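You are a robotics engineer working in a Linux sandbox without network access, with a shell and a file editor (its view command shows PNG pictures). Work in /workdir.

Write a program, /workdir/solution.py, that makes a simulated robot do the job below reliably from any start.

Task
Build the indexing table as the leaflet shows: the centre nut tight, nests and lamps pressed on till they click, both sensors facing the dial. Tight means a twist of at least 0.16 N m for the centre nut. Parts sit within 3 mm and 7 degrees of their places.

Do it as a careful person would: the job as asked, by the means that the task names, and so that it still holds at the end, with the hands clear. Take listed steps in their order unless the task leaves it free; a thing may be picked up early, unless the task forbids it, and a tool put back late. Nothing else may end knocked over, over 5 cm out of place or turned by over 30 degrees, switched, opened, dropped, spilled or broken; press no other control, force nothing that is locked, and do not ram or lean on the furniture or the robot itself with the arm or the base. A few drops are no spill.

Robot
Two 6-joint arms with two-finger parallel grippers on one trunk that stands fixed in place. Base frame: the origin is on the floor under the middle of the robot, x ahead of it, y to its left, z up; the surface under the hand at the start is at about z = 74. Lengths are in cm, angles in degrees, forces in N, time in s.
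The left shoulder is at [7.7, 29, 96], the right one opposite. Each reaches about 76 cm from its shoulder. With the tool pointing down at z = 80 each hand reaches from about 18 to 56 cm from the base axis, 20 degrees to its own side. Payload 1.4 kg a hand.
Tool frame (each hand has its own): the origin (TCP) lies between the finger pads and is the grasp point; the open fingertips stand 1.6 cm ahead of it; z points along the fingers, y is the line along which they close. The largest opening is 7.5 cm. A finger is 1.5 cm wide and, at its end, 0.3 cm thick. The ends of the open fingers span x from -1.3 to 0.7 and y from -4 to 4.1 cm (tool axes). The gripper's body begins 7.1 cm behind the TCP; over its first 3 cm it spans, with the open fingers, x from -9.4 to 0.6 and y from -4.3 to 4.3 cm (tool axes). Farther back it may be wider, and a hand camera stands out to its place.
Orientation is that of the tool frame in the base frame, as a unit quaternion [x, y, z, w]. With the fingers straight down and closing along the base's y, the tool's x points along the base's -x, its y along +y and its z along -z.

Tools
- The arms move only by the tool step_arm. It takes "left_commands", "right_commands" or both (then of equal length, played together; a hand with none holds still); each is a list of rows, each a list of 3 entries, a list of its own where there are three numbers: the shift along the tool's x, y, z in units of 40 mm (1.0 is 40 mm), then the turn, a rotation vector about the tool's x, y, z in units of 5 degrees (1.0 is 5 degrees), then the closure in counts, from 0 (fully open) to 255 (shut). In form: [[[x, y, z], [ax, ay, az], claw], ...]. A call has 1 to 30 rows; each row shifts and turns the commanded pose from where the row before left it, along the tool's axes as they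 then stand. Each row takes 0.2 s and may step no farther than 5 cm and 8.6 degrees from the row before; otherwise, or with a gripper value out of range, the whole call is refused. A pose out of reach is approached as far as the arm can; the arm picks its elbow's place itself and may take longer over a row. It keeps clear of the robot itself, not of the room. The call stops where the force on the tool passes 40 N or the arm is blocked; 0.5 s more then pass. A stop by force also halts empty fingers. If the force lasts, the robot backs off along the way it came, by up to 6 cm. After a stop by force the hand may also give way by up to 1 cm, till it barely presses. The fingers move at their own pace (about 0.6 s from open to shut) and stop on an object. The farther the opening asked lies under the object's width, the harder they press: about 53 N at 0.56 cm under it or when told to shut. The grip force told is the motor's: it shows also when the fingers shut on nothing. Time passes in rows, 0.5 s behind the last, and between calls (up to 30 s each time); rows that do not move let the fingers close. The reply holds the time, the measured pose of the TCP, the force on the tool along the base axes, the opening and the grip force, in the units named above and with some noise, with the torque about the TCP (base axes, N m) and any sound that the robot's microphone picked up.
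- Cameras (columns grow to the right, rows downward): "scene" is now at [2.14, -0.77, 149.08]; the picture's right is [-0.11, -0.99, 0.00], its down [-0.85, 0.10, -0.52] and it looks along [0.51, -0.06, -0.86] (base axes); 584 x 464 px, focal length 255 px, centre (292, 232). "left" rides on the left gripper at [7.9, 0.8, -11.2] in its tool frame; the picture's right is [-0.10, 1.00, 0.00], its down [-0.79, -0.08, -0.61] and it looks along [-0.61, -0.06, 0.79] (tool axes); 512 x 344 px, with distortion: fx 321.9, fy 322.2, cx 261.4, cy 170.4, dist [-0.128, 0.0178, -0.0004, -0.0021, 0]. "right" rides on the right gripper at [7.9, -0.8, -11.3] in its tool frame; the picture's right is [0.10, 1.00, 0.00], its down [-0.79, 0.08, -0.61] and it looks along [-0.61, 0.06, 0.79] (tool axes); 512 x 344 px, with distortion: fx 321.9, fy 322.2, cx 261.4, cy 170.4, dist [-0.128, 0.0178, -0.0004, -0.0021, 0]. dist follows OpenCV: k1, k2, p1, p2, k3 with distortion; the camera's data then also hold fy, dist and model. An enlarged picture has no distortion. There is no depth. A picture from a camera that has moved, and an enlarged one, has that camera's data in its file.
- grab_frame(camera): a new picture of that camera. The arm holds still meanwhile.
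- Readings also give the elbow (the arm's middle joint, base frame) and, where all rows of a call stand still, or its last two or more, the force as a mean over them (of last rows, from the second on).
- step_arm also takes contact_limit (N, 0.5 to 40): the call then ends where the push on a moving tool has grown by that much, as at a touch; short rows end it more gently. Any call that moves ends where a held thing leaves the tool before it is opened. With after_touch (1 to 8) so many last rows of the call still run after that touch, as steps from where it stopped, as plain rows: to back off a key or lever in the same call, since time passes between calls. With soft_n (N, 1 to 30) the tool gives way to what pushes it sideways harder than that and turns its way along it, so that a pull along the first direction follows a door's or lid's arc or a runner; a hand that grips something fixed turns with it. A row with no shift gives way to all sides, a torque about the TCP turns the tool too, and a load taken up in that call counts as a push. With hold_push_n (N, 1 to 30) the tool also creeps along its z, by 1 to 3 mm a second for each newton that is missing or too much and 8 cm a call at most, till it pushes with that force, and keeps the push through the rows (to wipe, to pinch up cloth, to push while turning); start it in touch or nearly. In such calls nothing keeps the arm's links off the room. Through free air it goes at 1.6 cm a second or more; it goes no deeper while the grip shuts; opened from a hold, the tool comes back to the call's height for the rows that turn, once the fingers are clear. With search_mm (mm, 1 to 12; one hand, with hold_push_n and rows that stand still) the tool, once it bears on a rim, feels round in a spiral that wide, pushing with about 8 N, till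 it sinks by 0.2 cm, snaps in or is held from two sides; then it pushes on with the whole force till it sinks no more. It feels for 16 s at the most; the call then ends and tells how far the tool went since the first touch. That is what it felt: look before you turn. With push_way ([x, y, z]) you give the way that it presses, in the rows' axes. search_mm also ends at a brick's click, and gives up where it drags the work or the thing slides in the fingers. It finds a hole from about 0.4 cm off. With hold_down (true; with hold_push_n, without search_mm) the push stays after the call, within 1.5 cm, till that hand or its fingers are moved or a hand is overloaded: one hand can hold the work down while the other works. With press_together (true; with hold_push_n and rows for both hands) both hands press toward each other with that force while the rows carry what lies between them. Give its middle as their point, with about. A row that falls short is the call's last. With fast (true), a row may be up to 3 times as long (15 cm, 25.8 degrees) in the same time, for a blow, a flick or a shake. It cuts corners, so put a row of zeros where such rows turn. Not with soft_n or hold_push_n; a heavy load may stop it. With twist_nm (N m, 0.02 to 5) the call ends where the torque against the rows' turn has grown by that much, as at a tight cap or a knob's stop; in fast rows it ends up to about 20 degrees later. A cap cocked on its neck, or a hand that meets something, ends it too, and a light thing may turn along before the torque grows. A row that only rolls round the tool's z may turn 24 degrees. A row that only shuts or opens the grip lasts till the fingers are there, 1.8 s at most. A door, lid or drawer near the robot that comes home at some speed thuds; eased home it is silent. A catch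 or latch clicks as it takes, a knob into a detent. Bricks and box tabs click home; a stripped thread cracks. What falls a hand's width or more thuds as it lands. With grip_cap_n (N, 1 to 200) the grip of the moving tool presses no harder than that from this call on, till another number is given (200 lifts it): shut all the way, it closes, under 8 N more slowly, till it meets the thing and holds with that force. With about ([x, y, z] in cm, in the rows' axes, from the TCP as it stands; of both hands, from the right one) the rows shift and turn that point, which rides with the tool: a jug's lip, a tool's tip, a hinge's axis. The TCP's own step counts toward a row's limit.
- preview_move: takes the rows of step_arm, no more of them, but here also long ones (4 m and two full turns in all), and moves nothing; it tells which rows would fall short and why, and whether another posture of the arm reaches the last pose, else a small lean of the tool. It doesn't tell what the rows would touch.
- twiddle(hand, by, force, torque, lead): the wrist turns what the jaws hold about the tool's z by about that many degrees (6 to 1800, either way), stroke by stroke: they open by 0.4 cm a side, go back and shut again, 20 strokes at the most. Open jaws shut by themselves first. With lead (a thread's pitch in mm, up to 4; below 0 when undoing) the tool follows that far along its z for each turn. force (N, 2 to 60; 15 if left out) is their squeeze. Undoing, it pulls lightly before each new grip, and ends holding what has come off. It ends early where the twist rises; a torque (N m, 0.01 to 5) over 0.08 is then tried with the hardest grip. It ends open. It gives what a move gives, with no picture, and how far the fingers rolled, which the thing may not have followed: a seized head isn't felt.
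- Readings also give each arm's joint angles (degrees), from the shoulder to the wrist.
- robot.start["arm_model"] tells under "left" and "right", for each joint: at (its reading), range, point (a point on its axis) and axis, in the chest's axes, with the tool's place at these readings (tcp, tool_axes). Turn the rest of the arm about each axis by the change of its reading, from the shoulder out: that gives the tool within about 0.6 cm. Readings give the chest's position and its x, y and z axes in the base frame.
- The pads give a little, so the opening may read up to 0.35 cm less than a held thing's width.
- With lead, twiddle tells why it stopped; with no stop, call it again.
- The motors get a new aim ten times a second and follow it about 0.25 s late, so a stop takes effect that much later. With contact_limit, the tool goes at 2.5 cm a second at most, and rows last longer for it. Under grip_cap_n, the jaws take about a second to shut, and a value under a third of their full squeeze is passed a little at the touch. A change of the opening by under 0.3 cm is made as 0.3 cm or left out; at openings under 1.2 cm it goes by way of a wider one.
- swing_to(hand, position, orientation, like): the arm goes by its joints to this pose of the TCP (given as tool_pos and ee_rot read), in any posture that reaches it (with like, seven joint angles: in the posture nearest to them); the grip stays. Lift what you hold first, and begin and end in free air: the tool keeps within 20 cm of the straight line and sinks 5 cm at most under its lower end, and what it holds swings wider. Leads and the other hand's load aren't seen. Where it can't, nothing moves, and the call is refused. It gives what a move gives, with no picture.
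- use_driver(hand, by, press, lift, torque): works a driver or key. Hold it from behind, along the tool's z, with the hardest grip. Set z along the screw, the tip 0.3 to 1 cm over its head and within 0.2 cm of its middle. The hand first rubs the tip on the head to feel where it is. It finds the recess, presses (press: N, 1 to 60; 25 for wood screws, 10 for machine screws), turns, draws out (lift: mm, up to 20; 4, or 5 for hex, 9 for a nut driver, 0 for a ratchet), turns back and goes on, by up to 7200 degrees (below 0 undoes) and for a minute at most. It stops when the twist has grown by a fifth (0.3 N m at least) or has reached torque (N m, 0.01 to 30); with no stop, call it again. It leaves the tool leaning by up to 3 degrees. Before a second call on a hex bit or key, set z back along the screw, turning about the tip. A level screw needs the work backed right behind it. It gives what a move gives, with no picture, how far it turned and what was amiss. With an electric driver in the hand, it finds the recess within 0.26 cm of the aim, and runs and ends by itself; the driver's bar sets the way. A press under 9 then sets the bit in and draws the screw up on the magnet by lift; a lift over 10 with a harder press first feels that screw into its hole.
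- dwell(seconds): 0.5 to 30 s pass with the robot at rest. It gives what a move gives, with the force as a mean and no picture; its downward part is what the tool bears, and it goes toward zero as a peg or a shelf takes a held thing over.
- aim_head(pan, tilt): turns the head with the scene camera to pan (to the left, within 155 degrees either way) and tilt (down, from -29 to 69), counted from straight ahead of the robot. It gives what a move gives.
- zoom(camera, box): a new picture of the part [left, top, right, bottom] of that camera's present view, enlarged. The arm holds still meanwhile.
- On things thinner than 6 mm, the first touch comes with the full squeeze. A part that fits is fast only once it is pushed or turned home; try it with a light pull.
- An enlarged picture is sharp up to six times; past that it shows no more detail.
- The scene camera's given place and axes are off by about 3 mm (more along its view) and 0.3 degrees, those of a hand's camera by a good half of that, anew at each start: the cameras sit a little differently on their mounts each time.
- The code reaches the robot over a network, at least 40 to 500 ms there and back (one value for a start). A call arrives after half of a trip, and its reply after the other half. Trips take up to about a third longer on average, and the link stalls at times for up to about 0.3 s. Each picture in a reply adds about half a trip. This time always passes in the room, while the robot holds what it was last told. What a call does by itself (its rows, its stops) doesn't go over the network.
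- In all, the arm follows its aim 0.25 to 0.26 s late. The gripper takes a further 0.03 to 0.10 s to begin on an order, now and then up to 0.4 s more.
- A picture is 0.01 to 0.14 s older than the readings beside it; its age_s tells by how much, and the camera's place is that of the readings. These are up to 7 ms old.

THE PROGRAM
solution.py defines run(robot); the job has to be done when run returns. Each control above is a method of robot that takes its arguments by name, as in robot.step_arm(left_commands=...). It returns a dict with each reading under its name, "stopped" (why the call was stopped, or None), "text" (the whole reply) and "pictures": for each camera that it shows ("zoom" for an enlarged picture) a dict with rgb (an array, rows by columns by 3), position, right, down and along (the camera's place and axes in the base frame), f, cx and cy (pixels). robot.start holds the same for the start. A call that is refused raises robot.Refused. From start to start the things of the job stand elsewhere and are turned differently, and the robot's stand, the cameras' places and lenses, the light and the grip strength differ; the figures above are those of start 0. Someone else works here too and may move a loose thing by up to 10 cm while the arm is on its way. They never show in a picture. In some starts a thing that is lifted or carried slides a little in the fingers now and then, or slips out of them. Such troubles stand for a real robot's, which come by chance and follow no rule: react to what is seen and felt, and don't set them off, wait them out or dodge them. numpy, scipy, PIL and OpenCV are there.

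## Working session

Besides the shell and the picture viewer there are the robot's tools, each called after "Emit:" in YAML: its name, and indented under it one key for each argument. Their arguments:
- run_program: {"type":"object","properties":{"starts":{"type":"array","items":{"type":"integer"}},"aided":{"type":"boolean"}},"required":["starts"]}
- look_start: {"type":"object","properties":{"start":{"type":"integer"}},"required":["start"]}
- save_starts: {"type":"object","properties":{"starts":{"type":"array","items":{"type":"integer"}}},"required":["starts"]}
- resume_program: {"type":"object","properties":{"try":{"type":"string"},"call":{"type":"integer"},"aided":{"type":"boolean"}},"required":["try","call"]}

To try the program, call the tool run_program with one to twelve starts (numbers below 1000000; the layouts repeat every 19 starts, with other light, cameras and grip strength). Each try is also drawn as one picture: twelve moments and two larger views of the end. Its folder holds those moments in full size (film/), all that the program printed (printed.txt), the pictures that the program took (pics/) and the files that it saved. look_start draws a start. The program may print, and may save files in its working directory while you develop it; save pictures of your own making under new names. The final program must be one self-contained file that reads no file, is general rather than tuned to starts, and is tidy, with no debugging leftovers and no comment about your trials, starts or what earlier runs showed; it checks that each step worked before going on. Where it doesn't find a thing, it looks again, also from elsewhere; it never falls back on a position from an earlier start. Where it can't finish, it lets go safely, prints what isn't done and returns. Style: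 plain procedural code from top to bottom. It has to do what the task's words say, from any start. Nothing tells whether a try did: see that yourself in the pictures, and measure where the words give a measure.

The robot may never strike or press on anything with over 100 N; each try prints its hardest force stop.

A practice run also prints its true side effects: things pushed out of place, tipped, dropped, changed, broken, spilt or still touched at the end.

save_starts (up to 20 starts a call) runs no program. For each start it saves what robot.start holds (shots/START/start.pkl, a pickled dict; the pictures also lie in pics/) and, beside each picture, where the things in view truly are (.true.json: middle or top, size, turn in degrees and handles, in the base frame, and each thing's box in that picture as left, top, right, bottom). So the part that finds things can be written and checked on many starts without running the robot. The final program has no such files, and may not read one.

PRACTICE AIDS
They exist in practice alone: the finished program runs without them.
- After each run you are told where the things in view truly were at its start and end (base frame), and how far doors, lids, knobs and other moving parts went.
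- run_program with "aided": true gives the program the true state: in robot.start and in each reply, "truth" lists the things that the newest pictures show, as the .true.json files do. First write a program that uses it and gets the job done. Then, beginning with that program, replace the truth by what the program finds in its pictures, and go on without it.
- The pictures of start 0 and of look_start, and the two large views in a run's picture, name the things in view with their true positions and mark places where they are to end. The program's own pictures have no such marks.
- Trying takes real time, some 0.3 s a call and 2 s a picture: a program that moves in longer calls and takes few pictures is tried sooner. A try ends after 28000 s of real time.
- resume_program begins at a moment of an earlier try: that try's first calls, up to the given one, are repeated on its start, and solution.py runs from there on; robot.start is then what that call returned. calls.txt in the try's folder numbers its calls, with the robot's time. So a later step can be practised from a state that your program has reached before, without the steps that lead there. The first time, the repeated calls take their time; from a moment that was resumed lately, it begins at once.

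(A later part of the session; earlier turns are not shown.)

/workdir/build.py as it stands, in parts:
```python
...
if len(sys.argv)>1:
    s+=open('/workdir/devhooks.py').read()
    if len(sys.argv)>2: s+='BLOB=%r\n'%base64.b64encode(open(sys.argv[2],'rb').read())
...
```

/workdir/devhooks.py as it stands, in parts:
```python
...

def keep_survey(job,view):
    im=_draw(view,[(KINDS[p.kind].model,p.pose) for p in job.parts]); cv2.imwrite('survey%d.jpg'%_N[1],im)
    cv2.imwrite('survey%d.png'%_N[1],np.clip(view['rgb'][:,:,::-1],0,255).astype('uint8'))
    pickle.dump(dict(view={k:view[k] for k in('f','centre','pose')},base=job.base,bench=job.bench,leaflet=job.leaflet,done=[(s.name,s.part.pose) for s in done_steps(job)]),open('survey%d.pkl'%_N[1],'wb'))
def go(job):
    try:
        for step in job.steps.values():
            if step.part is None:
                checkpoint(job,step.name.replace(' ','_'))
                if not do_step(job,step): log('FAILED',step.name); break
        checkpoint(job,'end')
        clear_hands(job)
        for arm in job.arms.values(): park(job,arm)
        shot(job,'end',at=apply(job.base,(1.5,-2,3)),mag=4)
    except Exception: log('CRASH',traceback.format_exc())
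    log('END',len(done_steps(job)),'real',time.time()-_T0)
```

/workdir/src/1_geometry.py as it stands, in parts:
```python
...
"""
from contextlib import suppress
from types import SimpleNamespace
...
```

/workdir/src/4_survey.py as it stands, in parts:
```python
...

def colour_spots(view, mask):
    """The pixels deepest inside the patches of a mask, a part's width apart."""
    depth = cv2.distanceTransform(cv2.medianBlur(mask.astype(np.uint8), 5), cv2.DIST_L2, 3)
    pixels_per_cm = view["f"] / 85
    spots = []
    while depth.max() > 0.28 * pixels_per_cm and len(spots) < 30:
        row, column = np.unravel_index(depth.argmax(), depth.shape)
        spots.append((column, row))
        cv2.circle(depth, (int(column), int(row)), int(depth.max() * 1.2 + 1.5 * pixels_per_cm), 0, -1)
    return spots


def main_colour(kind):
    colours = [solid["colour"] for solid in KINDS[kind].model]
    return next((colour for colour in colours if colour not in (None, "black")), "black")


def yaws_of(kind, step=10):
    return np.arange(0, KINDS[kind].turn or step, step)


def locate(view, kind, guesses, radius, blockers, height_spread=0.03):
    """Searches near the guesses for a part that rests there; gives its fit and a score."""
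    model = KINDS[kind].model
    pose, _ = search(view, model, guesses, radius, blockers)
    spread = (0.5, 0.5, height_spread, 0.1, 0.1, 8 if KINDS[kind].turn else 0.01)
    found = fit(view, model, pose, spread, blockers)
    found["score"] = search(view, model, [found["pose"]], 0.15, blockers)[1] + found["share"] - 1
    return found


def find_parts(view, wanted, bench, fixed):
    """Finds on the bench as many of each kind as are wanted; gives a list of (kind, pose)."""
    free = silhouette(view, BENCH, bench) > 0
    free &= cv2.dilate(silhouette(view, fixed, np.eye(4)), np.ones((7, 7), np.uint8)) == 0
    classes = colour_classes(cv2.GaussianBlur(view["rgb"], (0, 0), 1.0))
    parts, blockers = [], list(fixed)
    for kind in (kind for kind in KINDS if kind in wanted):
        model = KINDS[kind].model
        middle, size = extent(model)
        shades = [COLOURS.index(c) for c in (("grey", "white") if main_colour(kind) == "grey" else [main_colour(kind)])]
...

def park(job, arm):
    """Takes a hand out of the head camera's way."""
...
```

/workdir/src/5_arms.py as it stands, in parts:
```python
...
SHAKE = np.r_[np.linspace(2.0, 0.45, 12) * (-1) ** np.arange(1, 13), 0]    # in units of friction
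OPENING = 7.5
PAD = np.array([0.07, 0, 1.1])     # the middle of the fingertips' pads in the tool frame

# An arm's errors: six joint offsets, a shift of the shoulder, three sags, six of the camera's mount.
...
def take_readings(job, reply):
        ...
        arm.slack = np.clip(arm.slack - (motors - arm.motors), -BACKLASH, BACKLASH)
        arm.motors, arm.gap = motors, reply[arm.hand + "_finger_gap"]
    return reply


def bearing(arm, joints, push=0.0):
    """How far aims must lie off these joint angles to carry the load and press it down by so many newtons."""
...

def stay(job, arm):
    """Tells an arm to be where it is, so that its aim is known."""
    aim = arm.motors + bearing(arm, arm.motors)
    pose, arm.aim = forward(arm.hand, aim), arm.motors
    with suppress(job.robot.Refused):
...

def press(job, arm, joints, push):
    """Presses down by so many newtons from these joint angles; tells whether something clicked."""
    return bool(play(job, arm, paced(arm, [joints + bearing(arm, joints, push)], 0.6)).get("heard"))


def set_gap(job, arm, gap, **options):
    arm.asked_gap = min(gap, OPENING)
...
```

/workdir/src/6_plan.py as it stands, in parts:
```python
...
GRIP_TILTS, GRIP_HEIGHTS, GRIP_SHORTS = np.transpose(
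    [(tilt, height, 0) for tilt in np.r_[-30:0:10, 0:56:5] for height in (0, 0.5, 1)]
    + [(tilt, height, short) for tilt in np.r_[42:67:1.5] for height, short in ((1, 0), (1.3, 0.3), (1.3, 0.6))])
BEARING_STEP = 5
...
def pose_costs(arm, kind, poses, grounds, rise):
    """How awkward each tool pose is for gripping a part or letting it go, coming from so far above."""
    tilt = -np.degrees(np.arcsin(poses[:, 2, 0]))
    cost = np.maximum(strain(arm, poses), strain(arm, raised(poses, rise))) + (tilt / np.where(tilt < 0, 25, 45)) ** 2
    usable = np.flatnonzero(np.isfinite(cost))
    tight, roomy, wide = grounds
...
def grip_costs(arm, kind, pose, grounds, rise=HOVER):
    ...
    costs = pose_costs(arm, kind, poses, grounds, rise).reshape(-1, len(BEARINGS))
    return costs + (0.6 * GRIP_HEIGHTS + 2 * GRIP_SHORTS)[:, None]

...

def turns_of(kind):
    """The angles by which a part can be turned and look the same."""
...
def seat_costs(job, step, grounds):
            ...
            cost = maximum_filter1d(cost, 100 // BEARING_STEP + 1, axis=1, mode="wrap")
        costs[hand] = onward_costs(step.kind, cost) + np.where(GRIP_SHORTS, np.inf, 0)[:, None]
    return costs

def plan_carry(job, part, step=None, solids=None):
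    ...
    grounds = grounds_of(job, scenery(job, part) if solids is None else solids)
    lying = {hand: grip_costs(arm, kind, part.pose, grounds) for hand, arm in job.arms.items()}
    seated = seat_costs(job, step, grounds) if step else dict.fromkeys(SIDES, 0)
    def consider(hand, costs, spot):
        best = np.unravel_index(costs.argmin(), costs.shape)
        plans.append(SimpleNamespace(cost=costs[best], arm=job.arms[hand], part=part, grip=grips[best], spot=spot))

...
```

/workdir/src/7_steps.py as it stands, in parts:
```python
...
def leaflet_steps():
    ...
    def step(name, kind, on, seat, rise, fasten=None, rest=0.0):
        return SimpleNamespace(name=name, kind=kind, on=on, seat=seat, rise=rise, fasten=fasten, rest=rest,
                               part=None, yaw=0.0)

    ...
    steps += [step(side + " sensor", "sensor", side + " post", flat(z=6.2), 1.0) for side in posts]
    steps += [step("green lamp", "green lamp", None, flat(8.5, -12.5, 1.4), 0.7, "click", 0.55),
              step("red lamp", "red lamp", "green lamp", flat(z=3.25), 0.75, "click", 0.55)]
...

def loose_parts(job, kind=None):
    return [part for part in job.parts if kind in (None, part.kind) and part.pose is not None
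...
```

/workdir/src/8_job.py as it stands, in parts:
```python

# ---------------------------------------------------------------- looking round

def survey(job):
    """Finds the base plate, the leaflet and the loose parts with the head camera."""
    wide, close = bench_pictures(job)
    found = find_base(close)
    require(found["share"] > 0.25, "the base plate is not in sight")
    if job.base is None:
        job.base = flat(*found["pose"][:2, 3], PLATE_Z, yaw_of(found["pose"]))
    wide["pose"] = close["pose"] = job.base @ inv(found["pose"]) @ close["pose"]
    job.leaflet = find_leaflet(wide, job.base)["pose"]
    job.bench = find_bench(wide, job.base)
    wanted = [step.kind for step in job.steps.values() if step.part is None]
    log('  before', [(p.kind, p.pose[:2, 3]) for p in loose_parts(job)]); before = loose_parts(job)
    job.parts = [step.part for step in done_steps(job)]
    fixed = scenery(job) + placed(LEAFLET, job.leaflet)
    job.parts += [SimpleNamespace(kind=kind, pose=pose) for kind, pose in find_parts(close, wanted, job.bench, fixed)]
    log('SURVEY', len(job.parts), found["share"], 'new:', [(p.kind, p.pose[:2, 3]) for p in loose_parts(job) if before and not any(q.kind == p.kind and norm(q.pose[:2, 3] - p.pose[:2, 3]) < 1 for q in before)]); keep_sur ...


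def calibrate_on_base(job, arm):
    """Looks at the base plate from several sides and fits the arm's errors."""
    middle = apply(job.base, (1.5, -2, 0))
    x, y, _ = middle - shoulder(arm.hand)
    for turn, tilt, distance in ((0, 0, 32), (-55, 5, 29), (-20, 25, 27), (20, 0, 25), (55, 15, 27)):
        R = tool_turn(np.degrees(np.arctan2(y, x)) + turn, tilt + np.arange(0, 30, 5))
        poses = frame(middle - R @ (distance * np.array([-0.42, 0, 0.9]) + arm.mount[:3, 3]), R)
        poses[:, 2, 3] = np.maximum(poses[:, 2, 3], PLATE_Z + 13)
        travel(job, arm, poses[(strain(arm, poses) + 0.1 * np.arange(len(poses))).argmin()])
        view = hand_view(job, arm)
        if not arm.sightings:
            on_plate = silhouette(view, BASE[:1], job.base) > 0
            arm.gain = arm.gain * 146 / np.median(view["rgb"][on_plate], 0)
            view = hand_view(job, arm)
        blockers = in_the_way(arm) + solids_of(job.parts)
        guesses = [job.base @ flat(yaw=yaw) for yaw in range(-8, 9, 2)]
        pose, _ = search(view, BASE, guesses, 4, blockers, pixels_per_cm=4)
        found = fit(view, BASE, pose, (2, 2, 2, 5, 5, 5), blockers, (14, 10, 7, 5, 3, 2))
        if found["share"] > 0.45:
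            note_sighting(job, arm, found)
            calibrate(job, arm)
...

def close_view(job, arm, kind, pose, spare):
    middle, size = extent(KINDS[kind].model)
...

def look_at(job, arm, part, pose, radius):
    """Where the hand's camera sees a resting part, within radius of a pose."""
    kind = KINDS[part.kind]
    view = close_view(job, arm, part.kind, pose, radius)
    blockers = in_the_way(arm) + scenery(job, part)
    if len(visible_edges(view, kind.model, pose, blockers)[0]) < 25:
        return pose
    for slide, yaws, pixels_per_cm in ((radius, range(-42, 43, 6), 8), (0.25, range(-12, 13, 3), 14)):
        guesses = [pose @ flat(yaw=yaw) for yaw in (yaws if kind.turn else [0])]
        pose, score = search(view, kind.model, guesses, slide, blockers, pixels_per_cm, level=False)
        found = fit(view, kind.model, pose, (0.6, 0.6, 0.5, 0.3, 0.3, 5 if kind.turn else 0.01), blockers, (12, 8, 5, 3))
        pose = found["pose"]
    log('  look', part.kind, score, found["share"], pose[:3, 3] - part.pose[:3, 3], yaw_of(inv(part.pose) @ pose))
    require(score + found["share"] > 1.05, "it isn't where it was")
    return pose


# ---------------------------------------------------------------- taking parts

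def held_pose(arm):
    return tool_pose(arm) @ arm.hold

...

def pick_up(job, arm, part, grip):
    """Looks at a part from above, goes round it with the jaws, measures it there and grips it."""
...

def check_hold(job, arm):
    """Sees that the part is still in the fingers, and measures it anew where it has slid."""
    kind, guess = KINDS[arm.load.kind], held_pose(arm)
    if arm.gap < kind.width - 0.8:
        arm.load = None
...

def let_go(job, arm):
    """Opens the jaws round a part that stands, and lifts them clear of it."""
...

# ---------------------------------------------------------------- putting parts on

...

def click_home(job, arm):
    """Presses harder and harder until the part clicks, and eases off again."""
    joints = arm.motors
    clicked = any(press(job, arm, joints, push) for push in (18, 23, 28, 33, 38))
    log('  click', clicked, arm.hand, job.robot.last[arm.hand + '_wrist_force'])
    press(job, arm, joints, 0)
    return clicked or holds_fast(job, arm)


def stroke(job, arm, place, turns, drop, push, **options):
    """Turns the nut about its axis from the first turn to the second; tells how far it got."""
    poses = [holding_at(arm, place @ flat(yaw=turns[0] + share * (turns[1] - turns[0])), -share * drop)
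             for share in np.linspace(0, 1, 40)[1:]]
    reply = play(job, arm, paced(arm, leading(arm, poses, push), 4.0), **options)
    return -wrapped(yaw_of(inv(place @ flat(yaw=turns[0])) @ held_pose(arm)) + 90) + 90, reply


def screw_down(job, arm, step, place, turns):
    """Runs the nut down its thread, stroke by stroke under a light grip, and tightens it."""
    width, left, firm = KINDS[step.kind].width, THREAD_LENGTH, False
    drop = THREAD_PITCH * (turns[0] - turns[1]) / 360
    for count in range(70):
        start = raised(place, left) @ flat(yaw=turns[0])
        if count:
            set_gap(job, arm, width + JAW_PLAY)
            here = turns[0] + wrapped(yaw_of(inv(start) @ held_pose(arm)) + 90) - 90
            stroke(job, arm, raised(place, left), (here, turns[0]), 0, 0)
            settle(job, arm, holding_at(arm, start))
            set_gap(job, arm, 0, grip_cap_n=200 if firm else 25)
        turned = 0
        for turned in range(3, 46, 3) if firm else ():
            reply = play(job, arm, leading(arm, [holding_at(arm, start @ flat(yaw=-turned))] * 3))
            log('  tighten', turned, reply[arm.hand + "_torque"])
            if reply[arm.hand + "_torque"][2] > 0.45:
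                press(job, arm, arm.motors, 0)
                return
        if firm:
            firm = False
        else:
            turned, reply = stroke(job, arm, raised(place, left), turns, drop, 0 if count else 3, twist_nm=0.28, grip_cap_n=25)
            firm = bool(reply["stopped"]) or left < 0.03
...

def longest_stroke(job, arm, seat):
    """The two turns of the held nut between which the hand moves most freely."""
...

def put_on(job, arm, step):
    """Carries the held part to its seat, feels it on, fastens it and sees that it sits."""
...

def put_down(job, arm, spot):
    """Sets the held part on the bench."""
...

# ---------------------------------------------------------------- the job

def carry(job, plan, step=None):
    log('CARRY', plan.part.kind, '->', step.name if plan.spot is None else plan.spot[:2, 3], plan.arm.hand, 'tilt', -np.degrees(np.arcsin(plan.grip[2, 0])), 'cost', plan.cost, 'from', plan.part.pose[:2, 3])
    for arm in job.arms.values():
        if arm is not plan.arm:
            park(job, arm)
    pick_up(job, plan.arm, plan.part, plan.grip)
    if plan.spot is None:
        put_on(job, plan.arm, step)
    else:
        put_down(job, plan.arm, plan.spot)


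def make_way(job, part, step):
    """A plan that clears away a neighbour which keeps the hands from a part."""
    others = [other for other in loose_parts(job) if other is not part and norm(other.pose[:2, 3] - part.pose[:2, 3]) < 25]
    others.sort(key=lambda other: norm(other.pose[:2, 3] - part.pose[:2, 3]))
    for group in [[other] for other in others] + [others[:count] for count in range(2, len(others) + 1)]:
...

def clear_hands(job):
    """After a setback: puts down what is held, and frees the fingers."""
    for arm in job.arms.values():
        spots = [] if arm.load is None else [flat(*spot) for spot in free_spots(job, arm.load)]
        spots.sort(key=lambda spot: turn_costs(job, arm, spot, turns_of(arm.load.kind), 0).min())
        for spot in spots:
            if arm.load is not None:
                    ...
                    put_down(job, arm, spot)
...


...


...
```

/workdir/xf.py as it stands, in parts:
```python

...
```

```bash
cd /workdir && cp -r src src_ctx6 && python3 - <<'E'
import re
def sub(fn,a,b,n=1):
    s=open(fn).read(); assert s.count(a)>=1,(fn,a); open(fn,'w').write(s.replace(a,b) if n==0 else s.replace(a,b,n))
# ---- survey
s=open('src/4_survey.py').read()
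head=s[:s.index('def colour_spots')]
tail=s[s.index('def park'):]
mid='''def colour_spots(view, mask):
    """The pixels deepest inside the patches of a mask, a part's width apart."""
    depth = cv2.distanceTransform(cv2.medianBlur(mask.astype(np.uint8), 5), cv2.DIST_L2, 3)
    pixels_per_cm = view["f"] * view["pose"][2, 2] / (BENCH_Z - view["pose"][2, 3])
    spots = []
    while depth.max() > 0.28 * pixels_per_cm and len(spots) < 30:
        row, column = np.unravel_index(depth.argmax(), depth.shape)
        spots.append((column, row))
        cv2.circle(depth, (int(column), int(row)), int(depth.max() * 1.2 + 1.5 * pixels_per_cm), 0, -1)
    return spots


def places_to_try(job, view, kind, blockers, astray):
    """Pixels where a missing part may show: patches of its colour that nothing known accounts for."""
    if "classes" not in view:
        view["classes"] = colour_classes(cv2.GaussianBlur(view["rgb"], (0, 0), 1.0))
    colours = [solid["colour"] for solid in KINDS[kind].model if solid["colour"] not in (None, "black")] + ["black"]
    shades = np.array([COLOURS.index(shade) for shade in (("grey", "white") if colours[0] == "grey" else colours[:1])])
    known = silhouette(view, blockers, np.eye(4))
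    known = np.isin(known, [*shades + 1, 255]) if astray else known > 0
    free = (silhouette(view, BENCH, job.bench) > 0) & (cv2.dilate(known.astype(np.uint8), np.ones((7, 7), np.uint8)) == 0)
    spots = colour_spots(view, free & np.isin(view["classes"], shades))
    if astray and colours[0] == "grey":
        grid = project(view, apply(job.base, [(x, y, 3) for x in range(-8, 13, 5) for y in range(-14, 13, 5)]))
        spots += list(grid[inside(view, grid)])
    return spots


def yaws_of(kind, step=10):
    return np.arange(0, KINDS[kind].turn or step, step)


def ways_to_rest(kind):
    """Orientations in which a part may come to rest after a fall: standing, leaning or on its side."""
    leans = [(0, 0)] + [(bearing, lean) for lean in (15, 30) for bearing in range(0, 360, 45)]
    ways = [rot("z", bearing) @ rot("y", lean) @ rot("z", yaw - bearing) for bearing, lean in leans for yaw in yaws_of(kind, 15)]
    if KINDS[kind].height > 0.8 * KINDS[kind].radius:
        ways += [rot("z", bearing) @ rot("y", 90) @ rot("z", yaw) for bearing in range(0, 360, 15) for yaw in yaws_of(kind, 90)]
    return np.array(ways)


def locate(view, kind, guesses, radius, blockers, astray=False):
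    """Searches near the guesses for a part that rests there; gives its fit and a score."""
    model = KINDS[kind].model
    pose, _ = search(view, model, guesses, radius, blockers)
    height, lean = (0.2, 6) if astray else (0.03, 0.1)
    found = fit(view, model, pose, (0.5, 0.5, height, lean, lean, 8 if KINDS[kind].turn else 0.01), blockers)
    found["score"] = search(view, model, [found["pose"]], 0.15, blockers)[1] + found["share"] - 1
    return found


def locate_standing(view, kind, spot, blockers):
    """The fit of a part that shows at a pixel and stands on the bench."""
    middle, size = extent(KINDS[kind].model)
    x, y, _ = on_plane(view, spot, BENCH_Z + (5.5 if kind == "post" else middle[2]))
    return locate(view, kind, [flat(x, y, BENCH_Z, yaw) for yaw in yaws_of(kind)], 0.5 * size + 0.5, blockers)


def locate_astray(view, kind, spot, blockers, ground):
    """The fit of a part that shows at a pixel and has come to rest anyhow on the ground."""
    model, ways = KINDS[kind].model, ways_to_rest(kind)
    middle, size = extent(model)
    points = np.vstack([KINDS[kind].corners * [share, share, 1] for share in (0.85, 0.6, 0.35, 0.1)])
    pose, _ = search(view, model, frame(on_plane(view, spot, PLATE_Z + 3), ways) @ frame(-middle), 0.5 * size + 0.5)
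    ray = apply(pose, middle) - view["pose"][:3, 3]
    poses = frame(np.arange(-12, 8, 0.1)[:, None] * ray / -ray[2]) @ pose
    clear = headroom(ground, poses, points) > 0
    best = dict(score=-1.0)
    for rest in poses[:-1][clear[:-1] & ~clear[1:]]:
        found = locate(view, kind, frame(apply(rest, middle), ways) @ frame(-middle), 0.6, blockers, True)
        best = found if found["score"] > best["score"] + 0.1 else best
    return best


def missing_parts(job, kind=None):
    return [part for part in job.parts if part.pose is None and kind in (None, part.kind)]


def fixed_solids(job, *without):
    return scenery(job, *without) + placed(LEAFLET, job.leaflet)


def find_parts(job, view, astray, in_front=()):
    """Finds missing parts in a view: those that stand on the bench or, if astray, that rest anywhere."""
    for kind in (kind for kind in KINDS if missing_parts(job, kind)):
        blockers, ground = fixed_solids(job) + list(in_front), height_map(job, scenery(job))
        found = [locate_astray(view, kind, spot, blockers, ground) if astray else locate_standing(view, kind, spot, blockers)
                 for spot in places_to_try(job, view, kind, blockers, astray)]
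        log('  find', kind, astray, [round(float(f['score']), 2) for f in sorted(found, key=lambda f: -f['score'])[:6]]) if astray else None
        for best in sorted((fitted for fitted in found if fitted["score"] > 0.35), key=lambda fitted: -fitted["score"]):
            others = [part.pose[:3, 3] for part in job.parts if part.kind == kind and part.pose is not None]
            for part in missing_parts(job, kind)[:1]:
                if all(norm(best["pose"][:3, 3] - other) > 2.5 for other in others):
                    part.pose, part.astray = best["pose"], astray


def sighted_at(job, view, part, pose):
    """The fit of a part near a pose, however it is turned there; None where the view hides that place."""
    blockers = fixed_solids(job, part)
    shown, bare = (len(visible_edges(view, KINDS[part.kind].model, pose, solids)[0]) for solids in (blockers, ()))
    if shown <= 0.5 * bare:
        return None
    return locate(view, part.kind, [pose @ flat(yaw=yaw) for yaw in yaws_of(part.kind)], 0.6, blockers, part.astray)


'''
open('src/4_survey.py','w').write(head+mid+tail)

# ---- arms
f='src/5_arms.py'
sub(f,'''        arm.motors, arm.gap = motors, reply[arm.hand + "_finger_gap"]
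''','''        arm.motors, arm.gap = motors, reply[arm.hand + "_finger_gap"]
        if arm.load is not None:
            heard = str(reply.get("heard"))
            arm.load.clicked = "snap" in heard or (arm.load.clicked and "pop" not in heard)
''')
sub(f,'''def stay(job, arm):
    """Tells an arm to be where it is, so that its aim is known."""
    aim = arm.motors + bearing(arm, arm.motors)
''','''def stay(job, arm, joints=None):
    """Tells an arm to be where it is, or at joint angles near by, so that its aim is known."""
    joints = arm.motors if joints is None else joints
    aim = joints + bearing(arm, joints)
''')
sub(f,'''def press(job, arm, joints, push):
    """Presses down by so many newtons from these joint angles; tells whether something clicked."""
    return bool(play(job, arm, paced(arm, [joints + bearing(arm, joints, push)], 0.6)).get("heard"))


''','')

# ---- plan
f='src/6_plan.py'
sub(f,'''    [(tilt, height, 0) for tilt in np.r_[-30:0:10, 0:56:5] for height in (0, 0.5, 1)]
    + [(tilt, height, short) for tilt in np.r_[42:67:1.5] for height, short in ((1, 0), (1.3, 0.3), (1.3, 0.6))])''',
'''    [(tilt, height, 0) for tilt in np.r_[-40, -35, -30:0:10, 0:56:5] for height in (0, 0.5, 1)]
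    + [(tilt, height, short) for tilt in np.r_[42:67:1.5]
       for height, short in ((1, 0), (1.3, 0.3), (1.2, 0.6), (1.2, 0.9), (1.2, 1.2))])''')
sub(f,'''    tilt = -np.degrees(np.arcsin(poses[:, 2, 0]))
    cost = np.maximum(strain(arm, poses), strain(arm, raised(poses, rise))) + (tilt / np.where(tilt < 0, 25, 45)) ** 2
''','''    tilt, slant = -np.degrees(np.arcsin(np.clip(poses[:, 2, :2], -1, 1))).T
    cost = np.maximum(strain(arm, poses), strain(arm, raised(poses, rise))) + (tilt / np.where(tilt < 0, 25, 45)) ** 2
    cost += np.where((np.abs(slant) < 25) & (poses[:, 2, 2] < 0), (slant / 10) ** 2, np.inf)
''')
sub(f,'''(0.6 * GRIP_HEIGHTS + 2 * GRIP_SHORTS)[:, None]''','''(0.6 * GRIP_HEIGHTS + 2 * GRIP_SHORTS + 3 * GRIP_SHORTS ** 2)[:, None]''')
sub(f,'''def turns_of(kind):''','''def shunned(part, hand):
    """For each grip, a cost for being like one with which this hand has failed at this part."""
    return sum((np.abs(GRIP_TILTS - GRIP_TILTS[row]) < 8)[:, None] + 1.0 * (np.abs(wrapped(BEARINGS - BEARINGS[column])) < 20)
               for side, row, column in part.failures if side == hand)


def turns_of(kind):''')
sub(f,'''        costs[hand] = onward_costs(step.kind, cost) + np.where(GRIP_SHORTS, np.inf, 0)[:, None]
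''','''        lever = (np.maximum(0, GRIP_TILTS - (28 if step.fasten else 35)) / 7) ** 2
        costs[hand] = onward_costs(step.kind, cost) + np.where(GRIP_SHORTS, np.inf, lever)[:, None]
''')
sub(f,'''    lying = {hand: grip_costs(arm, kind, part.pose, grounds) for hand, arm in job.arms.items()}''',
'''    lying = {hand: grip_costs(arm, kind, part.pose, grounds) + shunned(part, hand) for hand, arm in job.arms.items()}''')
sub(f,'''        plans.append(SimpleNamespace(cost=costs[best], arm=job.arms[hand], part=part, grip=grips[best], spot=spot))''',
'''        plans.append(SimpleNamespace(cost=costs[best], arm=job.arms[hand], part=part, grip=grips[best], spot=spot,
                                     choice=(hand, *best)))''')
# ---- steps
f='src/7_steps.py'
sub(f,'part=None, yaw=0.0)','part=None, yaw=0.0, setbacks=0)')
sub(f,'"click", 0.55)','"click", 0.42)',0)
sub(f,'''def loose_parts(''','''def next_step(job):
    return next((step for step in job.steps.values() if step.part is None), None)


def loose_parts(''')
E
```

```text
(no output)
```

```bash
cd /workdir && python3 - <<'E'
s=open('src/8_job.py').read()
def part(a,b): return s[s.index(a):s.index(b)]
looking='''
# ---------------------------------------------------------------- looking round

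def find_fixtures(job):
    """Finds the base plate, the leaflet and the bench; the plate also shows how the head camera is off."""
    for pan in (0, 20, -20):
        take_readings(job, job.robot.aim_head(pan=pan, tilt=58))
        wide, close = bench_pictures(job)
        found = find_base(close)
        if found["share"] > 0.3:
            break
    require(found["share"] > 0.3, "the base plate is not in sight")
    job.base = flat(*found["pose"][:2, 3], PLATE_Z, yaw_of(found["pose"]))
    wide["pose"] = job.head = job.base @ inv(found["pose"]) @ close["pose"]
    job.leaflet = find_leaflet(wide, job.base)["pose"]
    job.bench = find_bench(wide, job.base)


def survey(job):
    """Sees with the head camera which parts are still where they were, and finds the others."""
    view = dict(bench_pictures(job)[1], pose=job.head)
    for step in reversed(done_steps(job)):
        if step.rise < 2 and not step.fasten and all(other.on != step.name for other in done_steps(job)):
            found = sighted_at(job, view, step.part, step.part.pose)
            log('  still', step.name, found and found["score"])
            if found and found["score"] < -0.1:
                step.part.pose, step.part = None, None
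    for part in loose_parts(job):
        found = sighted_at(job, view, part, part.pose)
        if found:
            part.pose = found["pose"] if found["score"] > 0.35 else None
    step = next_step(job)
    log('  missing', [p.kind for p in missing_parts(job)] if len(missing_parts(job)) < 9 else 'many'); sought = missing_parts(job)
    for part in missing_parts(job, step.kind)[:1] if step else ():
        part.astray = True
        found = sighted_at(job, view, part, raised(seat_of(job, step), step.rest / 2))
        part.pose = found["pose"] if found and found["score"] > 0.35 else None
    for astray in (False, True):
        find_parts(job, view, astray)
    log('SURVEY', [(p.kind, None if p.pose is None else p.pose[:3, 3], p.astray) for p in sought if len(sought) < 9 or p.pose is None or p.astray]); keep_survey(job, view)


def look_from(job, arm, point, turn, tilt, distance):
    """A picture of a point from a hand that is turned aside so far and tilted at least so much."""
    x, y, _ = point - shoulder(arm.hand)
    R = tool_turn(np.degrees(np.arctan2(y, x)) + turn, tilt + np.arange(0, 30, 5))
    poses = frame(point - R @ (distance * np.array([-0.42, 0, 0.9]) + arm.mount[:3, 3]), R)
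    poses[:, 2, 3] = np.maximum(poses[:, 2, 3], PLATE_Z + 13)
    travel(job, arm, poses[(strain(arm, poses) + 0.1 * np.arange(len(poses))).argmin()])
    return hand_view(job, arm)


def calibrate_on_base(job, arm):
    """Looks at the base plate from several sides and fits the arm's errors."""
    for side in ((0, 0, 32), (-55, 5, 29), (-20, 25, 27), (20, 0, 25), (55, 15, 27)):
        view = look_from(job, arm, apply(job.base, (1.5, -2, 0)), *side)
'''+part('        if not arm.sightings:','def close_view')+'''def search_by_hand(job, arm):
    """Looks for missing parts behind the table, on it and beside it, from where the head can't look."""
    side = SIDES[arm.hand]
    for x, y, turn in ((17, 2 * side, -35), (0, 0, -20), (-5, 0, 45), (10, 35 * side, 0)):
        if missing_parts(job):
            view = look_from(job, arm, apply(job.base, (x, y, 0)), turn * side, -5, 30)
            for astray in (False, True):
                find_parts(job, view, astray, in_the_way(arm))
            log('  by hand', arm.hand, x, y, [p.kind for p in missing_parts(job)]); keep_survey(job, view)


def look_round(job):
    if job.base is None:
        find_fixtures(job)
    survey(job)
    for arm in job.arms.values():
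        if len(arm.sightings) < 3:
            calibrate_on_base(job, arm)
        search_by_hand(job, arm)
        park(job, arm)


'''+part('def close_view','def look_at')+'''def look_at(job, arm, part, pose, radius):
    """Where the hand's camera sees a resting part, within radius of a pose."""
    kind = KINDS[part.kind]
    view = close_view(job, arm, part.kind, pose, radius)
    blockers = in_the_way(arm) + scenery(job, part)
    if len(visible_edges(view, kind.model, pose, blockers)[0]) < 25:
        return pose
    lean = 6 if part.astray else 0.3
    for slide, yaws, pixels_per_cm in ((radius, range(-42, 43, 6), 8), (0.25, range(-12, 13, 3), 14)):
        guesses = [pose @ flat(yaw=yaw) for yaw in (yaws if kind.turn else [0])]
        pose, score = search(view, kind.model, guesses, slide, blockers, pixels_per_cm, level=False)
        found = fit(view, kind.model, pose, (0.6, 0.6, 0.5, lean, lean, 5 if kind.turn else 0.01), blockers, (12, 8, 5, 3))
        pose = found["pose"]
    log('  look', part.kind, score, found["share"], step_to(part.pose, pose))
    if score + found["share"] < 1.05:
        part.pose = None
    require(part.pose is not None, "it isn't where it was")
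    return pose


'''
taking=part('# ---------------------------------------------------------------- taking parts','def pick_up')+'''def close_on(job, arm, part, pose, grip, force):
    """Brings the open jaws round a resting part, by sight, and shuts them on it; gives its pose."""
    width = KINDS[part.kind].width
    for _ in range(3):
        creep(job, arm, pose @ grip)
        pose = look_at(job, arm, part, pose, 0.6)
        miss = apply(tool_pose(arm), PAD) - apply(pose @ grip, PAD)
        log('  grip miss', miss)
        if norm(miss[:2]) < 0.3 and abs(miss[2]) < 0.2:
            break
    require(norm(miss) < 0.7, "the jaws don't get round it")
    set_gap(job, arm, 0, grip_cap_n=force)
    log('  gap', arm.gap)
    require(0.7 * width < arm.gap < width + 0.6, "the jaws missed it")
    arm.load, arm.hold = part, squeezed(part.kind, inv(tool_pose(arm)) @ pose)
    part.pose, part.astray = None, False
    return pose


def pick_up(job, arm, part, grip):
    """Looks at a part from above and grips it, unless it lies so that another grip has to be chosen."""
    kind, planned = KINDS[part.kind], part.pose
    arm.asked_gap = kind.width + JAW_PLAY
    travel(job, arm, raised(planned @ grip, max(HOVER, kind.height - kind.tips[0] + 1.8)))
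    stay(job, arm)
    pose = look_at(job, arm, part, planned, 1.8)
    part.pose = pose if part.astray else flat(*pose[:2, 3], planned[2, 3], yaw_of(pose))
    change = step_to(planned, part.pose)
    if norm(change[:3]) > 1.2 or norm(change[3:]) > 10 or np.isinf(strain(arm, [part.pose @ grip])[0]):
        log('  REPLAN', change)
        return
    move(job, arm, raised(pose @ grip, 1.5))
    pose = look_at(job, arm, part, pose, 0.6)
    creep(job, arm, raised(pose @ grip, 1.0))
    short = norm(apply(grip, PAD)[:2])
    close_on(job, arm, part, pose, grip, LIGHT_GRIP if short > 0.5 else FIRM_GRIP)


'''+part('def check_hold','def let_go').replace('arm.gap < kind.width - 0.8','arm.gap < 0.6 * kind.width')+'''def open_jaws(job, arm):
    """Takes the strain off a part that stands, and opens the jaws round it."""
    part = arm.load
    part.pose, arm.load = held_pose(arm), None
    play(job, arm, paced(arm, [arm.motors + arm.droop], 1.0))
    set_gap(job, arm, KINDS[part.kind].width + JAW_PLAY)


def let_go(job, arm):
    open_jaws(job, arm)
    move(job, arm, raised(tool_pose(arm), HOVER))


'''
putting=part('# ---------------------------------------------------------------- putting parts on','def click_home')+'''def click_home(job, arm):
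    """Presses harder and harder until the part clicks, and eases off again; tells whether it did."""
    joints = arm.motors
    for push in (18, 23, 28, 33, 38):
        if not arm.load.clicked:
            play(job, arm, paced(arm, [joints + bearing(arm, joints, push)], 0.6))
            log('  press', push, arm.load.clicked, job.robot.last[arm.hand + '_wrist_force'])
    stay(job, arm, joints)
    log('  click', arm.load.clicked, arm.hand)
    require(arm.load.clicked or not holds_fast(job, arm), "it is stuck without a click")
    return arm.load.clicked


def feel_on(job, arm, step, turn):
    """Carries the held part to its seat and tries round about until it goes on; gives the seat as seen."""
    seat, height, entered = seat_of(job, step), step.rise, False
    travel(job, arm, holding_at(arm, seat @ turn, step.rise + 1.6))
    for count, (x, y, yaw) in enumerate(TRIES):
        if count % 3 == 0 or entered:
            settle(job, arm, holding_at(arm, seat @ turn, min(step.rise, height + 1) + 1.0), learning=0 if count else 0.3)
            check_hold(job, arm)
            seat = see_seat(job, arm, step)
        place = seat @ flat(x, y, 0, yaw) @ turn
        settle(job, arm, holding_at(arm, place, min(step.rise, height + 0.3) + 0.6))
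        log('  hover', count, step_to(seat @ turn, held_pose(arm)))
        height = sink(job, arm, place, min(step.rise, height + 0.3), step.rest - 0.2)
        entered = height < step.rest + (0.1 if step.fasten == "screw" else 0.2) + 0.015 * count
        if entered and (step.fasten != "click" or click_home(job, arm)):
            log('  HOME', step.name, count, step_to(seat @ turn, held_pose(arm)))
            return seat
    raise RuntimeError("it doesn't go on")


def stroke(job, arm, place, grip, end, drop=0.0, push=0.0, **options):
    """Takes a grip round an upright axis to the turn end; gives how far that was clockwise, and any stop."""
    def still_to_go():
        return yaw_of(inv(place @ flat(yaw=end)) @ tool_pose(arm) @ inv(grip))

    angle = still_to_go()
    poses = [place @ flat(0, 0, -share * drop, end + (1 - share) * angle) @ grip for share in np.linspace(0, 1, 40)[1:]]
    stopped = play(job, arm, paced(arm, leading(arm, poses, push), 4.0), **options)["stopped"]
    return angle - still_to_go(), stopped


def turn_nut(job, arm, seat, turns, push):
    """One stroke down the thread under a light grip, which ends where the twist rises."""
    place, drop = frame(held_pose(arm)[:3, 3], seat[:3, :3]), THREAD_PITCH * (turns[0] - turns[1]) / 360
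    return stroke(job, arm, place, inv(arm.hold), turns[1], drop, push, twist_nm=0.28, grip_cap_n=LIGHT_GRIP)


def tighten(job, arm):
    """Turns the nut on in small steps; tells whether the twist shows it to be tight."""
    start, twists = held_pose(arm), []
    for turned in range(3, 46, 3):
        reply = play(job, arm, leading(arm, [holding_at(arm, start @ flat(yaw=-turned))] * 3))
        twists.append(reply[arm.hand + "_torque"][2])
        log('  tighten', turned, reply[arm.hand + "_torque"])
        if twists[-1] > 0.45:
            return True
    return np.median(twists[-7:]) > 0.3


def screw_down(job, arm, seat, turns):
    """Runs the caught nut down its thread, gripping it anew for each stroke, and tightens it."""
    nut, grip = arm.load, inv(arm.hold)
    grip[:3, 3] -= np.r_[apply(grip, PAD)[:2], apply(grip, FINGERS[1]["corners"])[:, 2].min() - KINDS["nut"].tips[0]]
    seen, left, firm = held_pose(arm), min(height_over(arm, seat), THREAD_LENGTH), False
    for _ in range(50):
        place = frame(seen[:3, 3], seat[:3, :3])
        open_jaws(job, arm)
        stroke(job, arm, place, grip, turns[0])
        seen = close_on(job, arm, nut, place @ flat(yaw=turns[0]), grip, FIRM_GRIP if firm else LIGHT_GRIP)
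        if firm and tighten(job, arm):
            return
        turned, stopped = (0, None) if firm else turn_nut(job, arm, seat, turns, 0)
        left -= THREAD_PITCH * turned / 360
        firm = not firm and (bool(stopped) or left < 0)
        log('  stroke', turned, left, step_to(seat, seen)[:3], firm)
    raise RuntimeError("the nut doesn't get tight")


'''+part('def longest_stroke','def put_on')+'''def check_seated(job, arm, step):
    """Sees that a part that has been let go sits on its seat; else it counts as loose again."""
    part, kind, seat = step.part, KINDS[step.kind], see_seat(job, arm, step)
    blockers = in_the_way(arm) + placed(scenery(job, part), seat @ inv(seat_of(job, step)))
    spread = (0.1, 0.1, 0.3, 1, 1, 3 if kind.turn else 0.01)
    found = fit(close_view(job, arm, step.kind, seat, 0.5), kind.model, seat, spread, blockers)
    miss = step_to(seat, found["pose"])
    log('  SEATED', step.name, miss, found["share"], found["count"])
    sits = found["count"] < 25 or (found["share"] > 0.45 and np.abs(miss[:3]).max() < 0.3 and norm(miss[3:]) < 6)
    if not sits and not part.clicked:
        part.astray, step.part = True, None
    require(step.part, "it doesn't sit right")
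    step.yaw = miss[5]
    restack(job)


def put_on(job, arm, step):
    """Sets the held part on its seat, unless it is caught there already, fastens it and lets go."""
    part, seat = arm.load, seat_of(job, step)
    turns = longest_stroke(job, arm, seat) if step.fasten == "screw" else [best_turn(job, arm, seat, step.rise)]
    caught = step.fasten and norm(step_to(seat, held_pose(arm))[:3]) < 1.5 and holds_fast(job, arm)
    if not caught:
        seat = feel_on(job, arm, step, flat(yaw=turns[0]))
    if step.fasten == "screw":
        if not caught:
            turn_nut(job, arm, seat, turns, 3)
            require(holds_fast(job, arm), "the nut hasn't caught the thread")
        screw_down(job, arm, seat, turns)
    elif caught:
        settle(job, arm, holding_at(arm, flat(*held_pose(arm)[:3, 3], yaw_of(held_pose(arm)))))
        require(click_home(job, arm), "it doesn't click")
    if step.on and rides_on(job, job.steps[step.on], job.steps["dial"]):
        centre_dial(job, arm)
    let_go(job, arm)
    step.part = part
    restack(job)
    check_seated(job, arm, step)


'''+part('def put_down','# ---------------------------------------------------------------- the job')
job='''
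# ---------------------------------------------------------------- the job

def carry(job, plan, step):
    log('CARRY', plan.part.kind, '->', step.name if plan.spot is None else plan.spot[:2, 3], plan.arm.hand, 'tilt', GRIP_TILTS[plan.choice[1]], 'short', GRIP_SHORTS[plan.choice[1]], 'cost', plan.cost, 'from', plan.part.pose[:2, 3])
    for arm in job.arms.values():
        if arm is not plan.arm:
            park(job, arm)
    plan.part.failures.append(plan.choice)
    pick_up(job, plan.arm, plan.part, plan.grip)
    if plan.arm.load is not None and plan.spot is None:
        put_on(job, plan.arm, step)
    elif plan.arm.load is not None:
        put_down(job, plan.arm, plan.spot)
    plan.part.failures.pop()


'''+part('def make_way','def clear_hands')+'''def clear_hands(job):
    """After a setback: lets go of what is stuck, puts down what else is held, and frees the fingers."""
    for arm in job.arms.values():
        if arm.load is not None and holds_fast(job, arm):
            arm.load.astray = True
            let_go(job, arm)
        spots = [] if arm.load is None else [flat(*spot) for spot in free_spots(job, arm.load)]
        spots.sort(key=lambda spot: turn_costs(job, arm, spot, turns_of(arm.load.kind), 0).min())
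        for spot in spots:
            if arm.load is not None:
                with suppress(RuntimeError, job.robot.Refused):
                    put_down(job, arm, spot)
        arm.load = None
        set_gap(job, arm, arm.asked_gap or arm.gap + JAW_PLAY)


def work(job):
    """Does the steps in their order. It looks round first, after each setback and when all is built."""
    setbacks, stale = Counter(), True
    for _ in range(150):
        step = next_step(job)
        try:
            if stale:
                clear_hands(job)
                look_round(job)
            elif step:
                carry(job, next_plan(job, step), step)
            else:
                return
            stale = step is not None and next_step(job) is None
        except (RuntimeError, job.robot.Refused) as trouble:
            name = step.name if step else "last look"
            print(f"{name}: {trouble}")
            log('TROUBLE', name, trouble); shot(job, 'trouble%d' % _N[1])
            setbacks[name], stale = setbacks[name] + 1, True
            if setbacks[name] > 6:
                return


def new_job(robot):
    steps = leaflet_steps()
    parts = [SimpleNamespace(kind=step.kind, pose=None, astray=False, clicked=False, failures=[]) for step in steps.values()]
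    job = SimpleNamespace(robot=robot, base=None, steps=steps, parts=parts,
                          arms={hand: new_arm(hand, robot.start) for hand in SIDES},
                          wide={hand: as_view(robot.start["pictures"][hand]) for hand in SIDES})
    for arm in job.arms.values():
        stay(job, arm)
    return job


def run(robot):
    job = new_job(robot)
    work(job)
    for _ in range(2):
        with suppress(RuntimeError, robot.Refused):
            clear_hands(job)
            for arm in job.arms.values():
                park(job, arm)
    undone = [step.name for step in job.steps.values() if step.part is None]
    print("Not done: " + ", ".join(undone) if undone else "The indexing table is built.")
'''
open('src/8_moves.py','w').write((looking+taking+putting).rstrip('\n')+'\n\n')
open('src/9_job.py','w').write(job)
import os; os.remove('src/8_job.py')
def sub(fn,a,b):
    s=open(fn).read(); assert a in s,(fn,a); open(fn,'w').write(s.replace(a,b,1))
sub('src/1_geometry.py','from contextlib','from collections import Counter\nfrom contextlib')
sub('src/7_steps.py',', setbacks=0)',')')
sub('src/5_arms.py','OPENING = 7.5\n','OPENING = 7.5\nLIGHT_GRIP, FIRM_GRIP = 25, 200\n')
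s=open('devhooks.py').read()
s=s[:s.index('def keep_survey')]+'''def keep_survey(job,view):
    im=_draw(view,[(KINDS[p.kind].model,p.pose) for p in job.parts if p.pose is not None]); cv2.imwrite('survey%d.jpg'%_N[1],im)
    cv2.imwrite('survey%d.png'%_N[1],np.clip(view['rgb'][:,:,::-1],0,255).astype('uint8'))
    pickle.dump(dict(view={k:view[k] for k in('f','centre','pose')},job={k:v for k,v in vars(job).items() if k not in('robot','wide')}),open('survey%d.pkl'%_N[1],'wb'))
_next_plan=next_plan; _CK=set()
def next_plan(job,step):
    if step.name not in _CK: _CK.add(step.name); checkpoint(job,step.name.replace(' ','_'))
    return _next_plan(job,step)
def go(job):
    try:
        work(job)
        if next_step(job): log('FAILED',next_step(job).name)
        checkpoint(job,'end')
        clear_hands(job)
        for arm in job.arms.values(): park(job,arm)
        shot(job,'end',at=apply(job.base,(1.5,-2,3)),mag=4)
    except Exception: log('CRASH',traceback.format_exc())
    log('END',len(done_steps(job)),'real',time.time()-_T0)

'''
open('devhooks.py','w').write(s)
E
sed -i 's/SimpleNamespace(kind=k,pose=T)/SimpleNamespace(kind=k,pose=T,failures=[],astray=False,clicked=False)/' t5.py
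python3 build.py && python3 -m pyflakes solution.py; wc -l solution.py; cat t4.py; cat xf.py
```

```text
1798 solution.py
from lib import *
import sys
W=list(KINDS)+['nest']*3+['post','sensor']
out={}
for s in map(int,sys.argv[1:]):
    d=glob.glob(f'runs/0[01][09]_start{s}')[0]
    P=pickle.load(open(d+'/pics.pkl','rb')); tr=pickle.load(open(d+'/truth.pkl','rb')); t0=time.time()
    g=bench_gain(as_view(P[0])); wide=as_view(P[0],g); v=stitched([as_view(p,g) for p in P if p['tag']=='tile'])
    b=find_base(v); base=flat(*b['pose'][:2,3],PLATE_Z,yaw_of(b['pose'])); E=base@inv(b['pose'])
    for w in(wide,v): w['pose']=E@w['pose']
    lf=find_leaflet(wide,base); bench=find_bench(wide,base); t1=time.time()
    parts=find_parts(v,W,bench,placed(BASE,base)+placed(LEAFLET,lf['pose']))
    real=parts
    errs=[]
    for t in tr:
        errs.append(min((p[1]@flat(1.0 if p[0]=='crank' else .45 if p[0]=='sensor' else 0))[:2,3]-t['centre'][:2] for p in real) if 0 else sorted([(p[1]@flat(1.0 if p[0]=='crank' else .45 if p[0]=='sensor' else 0))[:2,3]-t['centre'][:2] for p in real],key=norm)[0])
    errs=np.array(errs)
    print(s,'bench',(inv(base)@bench)[:2,3],'n',len(real),'err',errs.mean(0),norm(errs-errs.mean(0)).max().round(2),'t %.1f %.1f'%(t1-t0,time.time()-t1))
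    if len(real)<20: print('   MISSING',[k for k in set(W) if [p[0] for p in real].count(k)<W.count(k)])
    pickle.dump(dict(base=base,leaflet=lf['pose'],bench=bench,parts=[p[:2] for p in real]),open(f'shots/lay{s}.pkl','wb'))
sheet([draw(v,[(KINDS[p[0]]['model'],p[1]) for p in real]+[(BASE,base),(LEAFLET,lf['pose'])])],1,sc=.8)

def run(robot):
    robot=_Robot(robot); VERBOSE[0]=False; KEEP[0]=True
    go(restore(robot,BLOB) if 'BLOB' in globals() else new_job(robot))
python3.13: No module named pyflakes
```

```bash
cd /workdir
cat > t4.py <<'E'
from lib import *
import sys
def fresh():
    steps=leaflet_steps()
    return SimpleNamespace(steps=steps,parts=[SimpleNamespace(kind=s.kind,pose=None,astray=False,clicked=False,failures=[]) for s in steps.values()])
for s in map(int,sys.argv[1:]):
    d=glob.glob(f'runs/0[01][09]_start{s}')[0]
    P=pickle.load(open(d+'/pics.pkl','rb')); t0=time.time()
    g=bench_gain(as_view(P[0])); wide=as_view(P[0],g); v=stitched([as_view(p,g) for p in P if p['tag']=='tile'])
    b=find_base(v); job=fresh(); job.base=base=flat(*b['pose'][:2,3],PLATE_Z,yaw_of(b['pose'])); E=base@inv(b['pose'])
    for w in(wide,v): w['pose']=E@w['pose']
    job.leaflet=find_leaflet(wide,base)['pose']; job.bench=find_bench(wide,base)
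    p=job.parts[0]; p.astray=True; f=sighted_at(job,v,p,seat_of(job,job.steps['tall bush']))
    find_parts(job,v,False)
    L=pickle.load(open(f'shots/lay{s}.pkl','rb'))
    err=max(min(norm(p.pose[:2,3]-T[:2,3]) for k,T in L['parts'] if k==p.kind) for p in job.parts if p.pose is not None)
    sc=[sighted_at(job,v,p,p.pose) for p in job.parts if p.pose is not None]
    print(s,'share %.2f'%b['share'],'missing',[p.kind for p in missing_parts(job)],'err %.2f'%err,'seat %.2f'%f['score'],'recheck min %.2f'%min(x['score'] for x in sc if x),'hidden',sum(x is None for x in sc),'t %.0f'%(time.time()-t0),flush=True)
E
(python3 t4.py 0 1 2 3 4 5 6 7 8 9 > v/o1.txt 2>&1 &  python3 t4.py 10 11 12 13 14 15 16 17 18 > v/o2.txt 2>&1; wait); cat v/o1.txt v/o2.txt
cat > t5.py <<'E'
from lib import *
import sys,lib
def mkjob(s):
    L=pickle.load(open(f'shots/lay{s}.pkl','rb'))
    arms={h:SimpleNamespace(hand=h,errors=USUAL_ERRORS,load=None) for h in SIDES}
    return SimpleNamespace(base=L['base'],leaflet=L['leaflet'],bench=L['bench'],parts=[SimpleNamespace(kind=k,pose=T,failures=[],astray=False,clicked=False) for k,T in L['parts']],steps=leaflet_steps(),arms=arms)
if __name__=='__main__':
  for s in map(int,sys.argv[1:]):
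    job=mkjob(s); t0=time.time(); out=[]
    for _ in range(40):
        st=next_step(job)
        if not st: break
        try: pl=next_plan(job,st)
        except RuntimeError as e: out.append('FAIL %s %s'%(st.name,e)); break
        sh=GRIP_SHORTS[pl.choice[1]]
        txt=f'{pl.part.kind[:9]}:{pl.arm.hand[0]}{GRIP_TILTS[pl.choice[1]]:.0f}'+(f's{sh}' if sh else '')+('>' if pl.spot is not None else '')+f'({pl.cost:.1f})'
        if pl.spot is not None or pl.cost>3: out.append(txt)
        if pl.spot is not None: pl.part.pose=pl.spot
        else: st.part=pl.part; restack(job)
    print(s,'%.0fs'%(time.time()-t0),' | '.join(out),flush=True)
E
```

```text
Traceback (most recent call last):
  File "/workdir/t4.py", line 8, in <module>
    P=pickle.load(open(d+'/pics.pkl','rb')); t0=time.time()
                  ~~~~^^^^^^^^^^^^^^^^^^^^
FileNotFoundError: [Errno 2] No such file or directory: 'runs/019_start0/pics.pkl'
10 share 0.80 missing [] err 0.07 seat -0.08 recheck min 0.69 hidden 0 t 8
11 share 0.85 missing [] err 0.06 seat -0.26 recheck min 0.65 hidden 0 t 7
12 share 0.78 missing [] err 0.07 seat -0.12 recheck min 0.69 hidden 0 t 6
13 share 0.88 missing [] err 0.06 seat -0.21 recheck min 0.67 hidden 0 t 6
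14 share 0.88 missing [] err 0.06 seat -0.22 recheck min 0.72 hidden 0 t 11
15 share 0.88 missing [] err 0.06 seat -0.02 recheck min 0.62 hidden 0 t 8
16 share 0.86 missing [] err 0.09 seat -0.22 recheck min 0.67 hidden 0 t 10
17 share 0.83 missing [] err 0.07 seat -0.27 recheck min 0.66 hidden 0 t 10
18 share 0.87 missing [] err 0.07 seat -0.09 recheck min 0.66 hidden 0 t 7
```

```bash
cd /workdir && (python3 t5.py 16 0 1 3 4 5 6 7 8 9 > v/o1.txt 2>&1 &  python3 t5.py 2 10 11 12 13 14 15 17 18 > v/o2.txt 2>&1; wait); cat v/o1.txt v/o2.txt
```

```text
Still running in the background as job /tmp/bash_jobs.1000/9301366d76ea (pid 7081).
```

```bash
cd /workdir && cat v/o1.txt v/o2.txt; sed -i "s|glob.glob(f'runs/0\[01\]\[09\]_start{s}')\[0\]|f'runs/{\"009\" if s<10 else \"010\"}_start{s}'|" t4.py; grep -n "runs/" t4.py
```

```text
16 101s nest:r20>(2.9) | nest:r40>(3.9) | nest:r57s1.2>(23.6) | blue work:r0>(1.7) | post:l35(4.3) | post:l55>(7.2) | red lamp:r63s0.9>(21.0)
0 63s nest:l40>(4.1)
1 97s green lam:l30>(2.4) | nest:l35>(4.6) | sensor:l20>(3.1) | sensor:l-10>(5.5)
3 65s nest:r55>(6.2) | sensor:l45>(5.0)
4 82s nut:r35(3.9) | nest:l50>(4.0) | post:l0>(4.1) | sensor:l0>(3.3)
5 53s post:l30(3.7) | green lam:r45>(3.9)
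6 85s green lam:r40>(3.1) | green wor:r40(3.1) | post:l0>(3.7) | sensor:l0>(3.0) | sensor:l35>(3.8)
2 84s nest:r50>(6.5) | yellow wo:r55>(6.5) | post:l0>(6.6) | post:r35(5.1) | sensor:l0>(4.6) | sensor:r40(3.1) | sensor:l50>(9.1)
10 69s nest:r40>(3.1) | post:l40(6.6) | post:l40(3.5)
11 62s tall bush:r40(3.9) | post:l30(3.5) | sensor:l40(3.8)
12 72s star whee:l40(3.6) | nest:l45>(4.5) | sensor:l50>(8.7)
13 77s crank:r50>(5.4) | nest:r0>(1.7) | yellow wo:r40(3.0)
14 67s blue work:r0>(1.5) | green wor:l50>(5.3) | red workp:r45>(3.9) | sensor:l45>(4.5)
15 69s sensor:l0>(3.6) | red lamp:r50>(5.0)
17 78s nut:r35(5.1) | post:l30(3.5) | sensor:l20>(3.7) | sensor:l45>(5.9)
7:    d=f'runs/{"009" if s<10 else "010"}_start{s}'
```

```bash
cd /workdir && sleep 100; cat v/o1.txt v/o2.txt | grep -E "^(7|8|9|18) "; python3 t4.py 0 1 2 3 4 5 6 7 8 9 | cut -c1-110; python3 build.py xf.py
```

```text
7 68s post:l30(3.1) | red lamp:r50>(4.5)
8 67s nut:l57>(9.9) | red lamp:r30(3.3)
18 92s nest:l35(3.4) | post:l50>(4.4) | sensor:l25>(3.1)
0 share 0.88 missing [] err 0.07 seat -0.25 recheck min 0.66 hidden 0 t 10
1 share 0.84 missing [] err 0.06 seat -0.28 recheck min 0.68 hidden 0 t 9
2 share 0.86 missing [] err 0.06 seat -0.24 recheck min 0.70 hidden 0 t 8
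3 share 0.89 missing [] err 0.06 seat -0.17 recheck min 0.68 hidden 0 t 8
4 share 0.89 missing [] err 0.06 seat -0.32 recheck min 0.69 hidden 0 t 7
5 share 0.84 missing [] err 0.07 seat -0.24 recheck min 0.71 hidden 0 t 8
6 share 0.89 missing [] err 0.07 seat -0.23 recheck min 0.72 hidden 0 t 8
7 share 0.91 missing [] err 0.06 seat -0.08 recheck min 0.64 hidden 0 t 7
8 share 0.88 missing [] err 0.08 seat -0.13 recheck min 0.66 hidden 1 t 8
9 share 0.90 missing [] err 0.07 seat -0.26 recheck min 0.65 hidden 0 t 9
```

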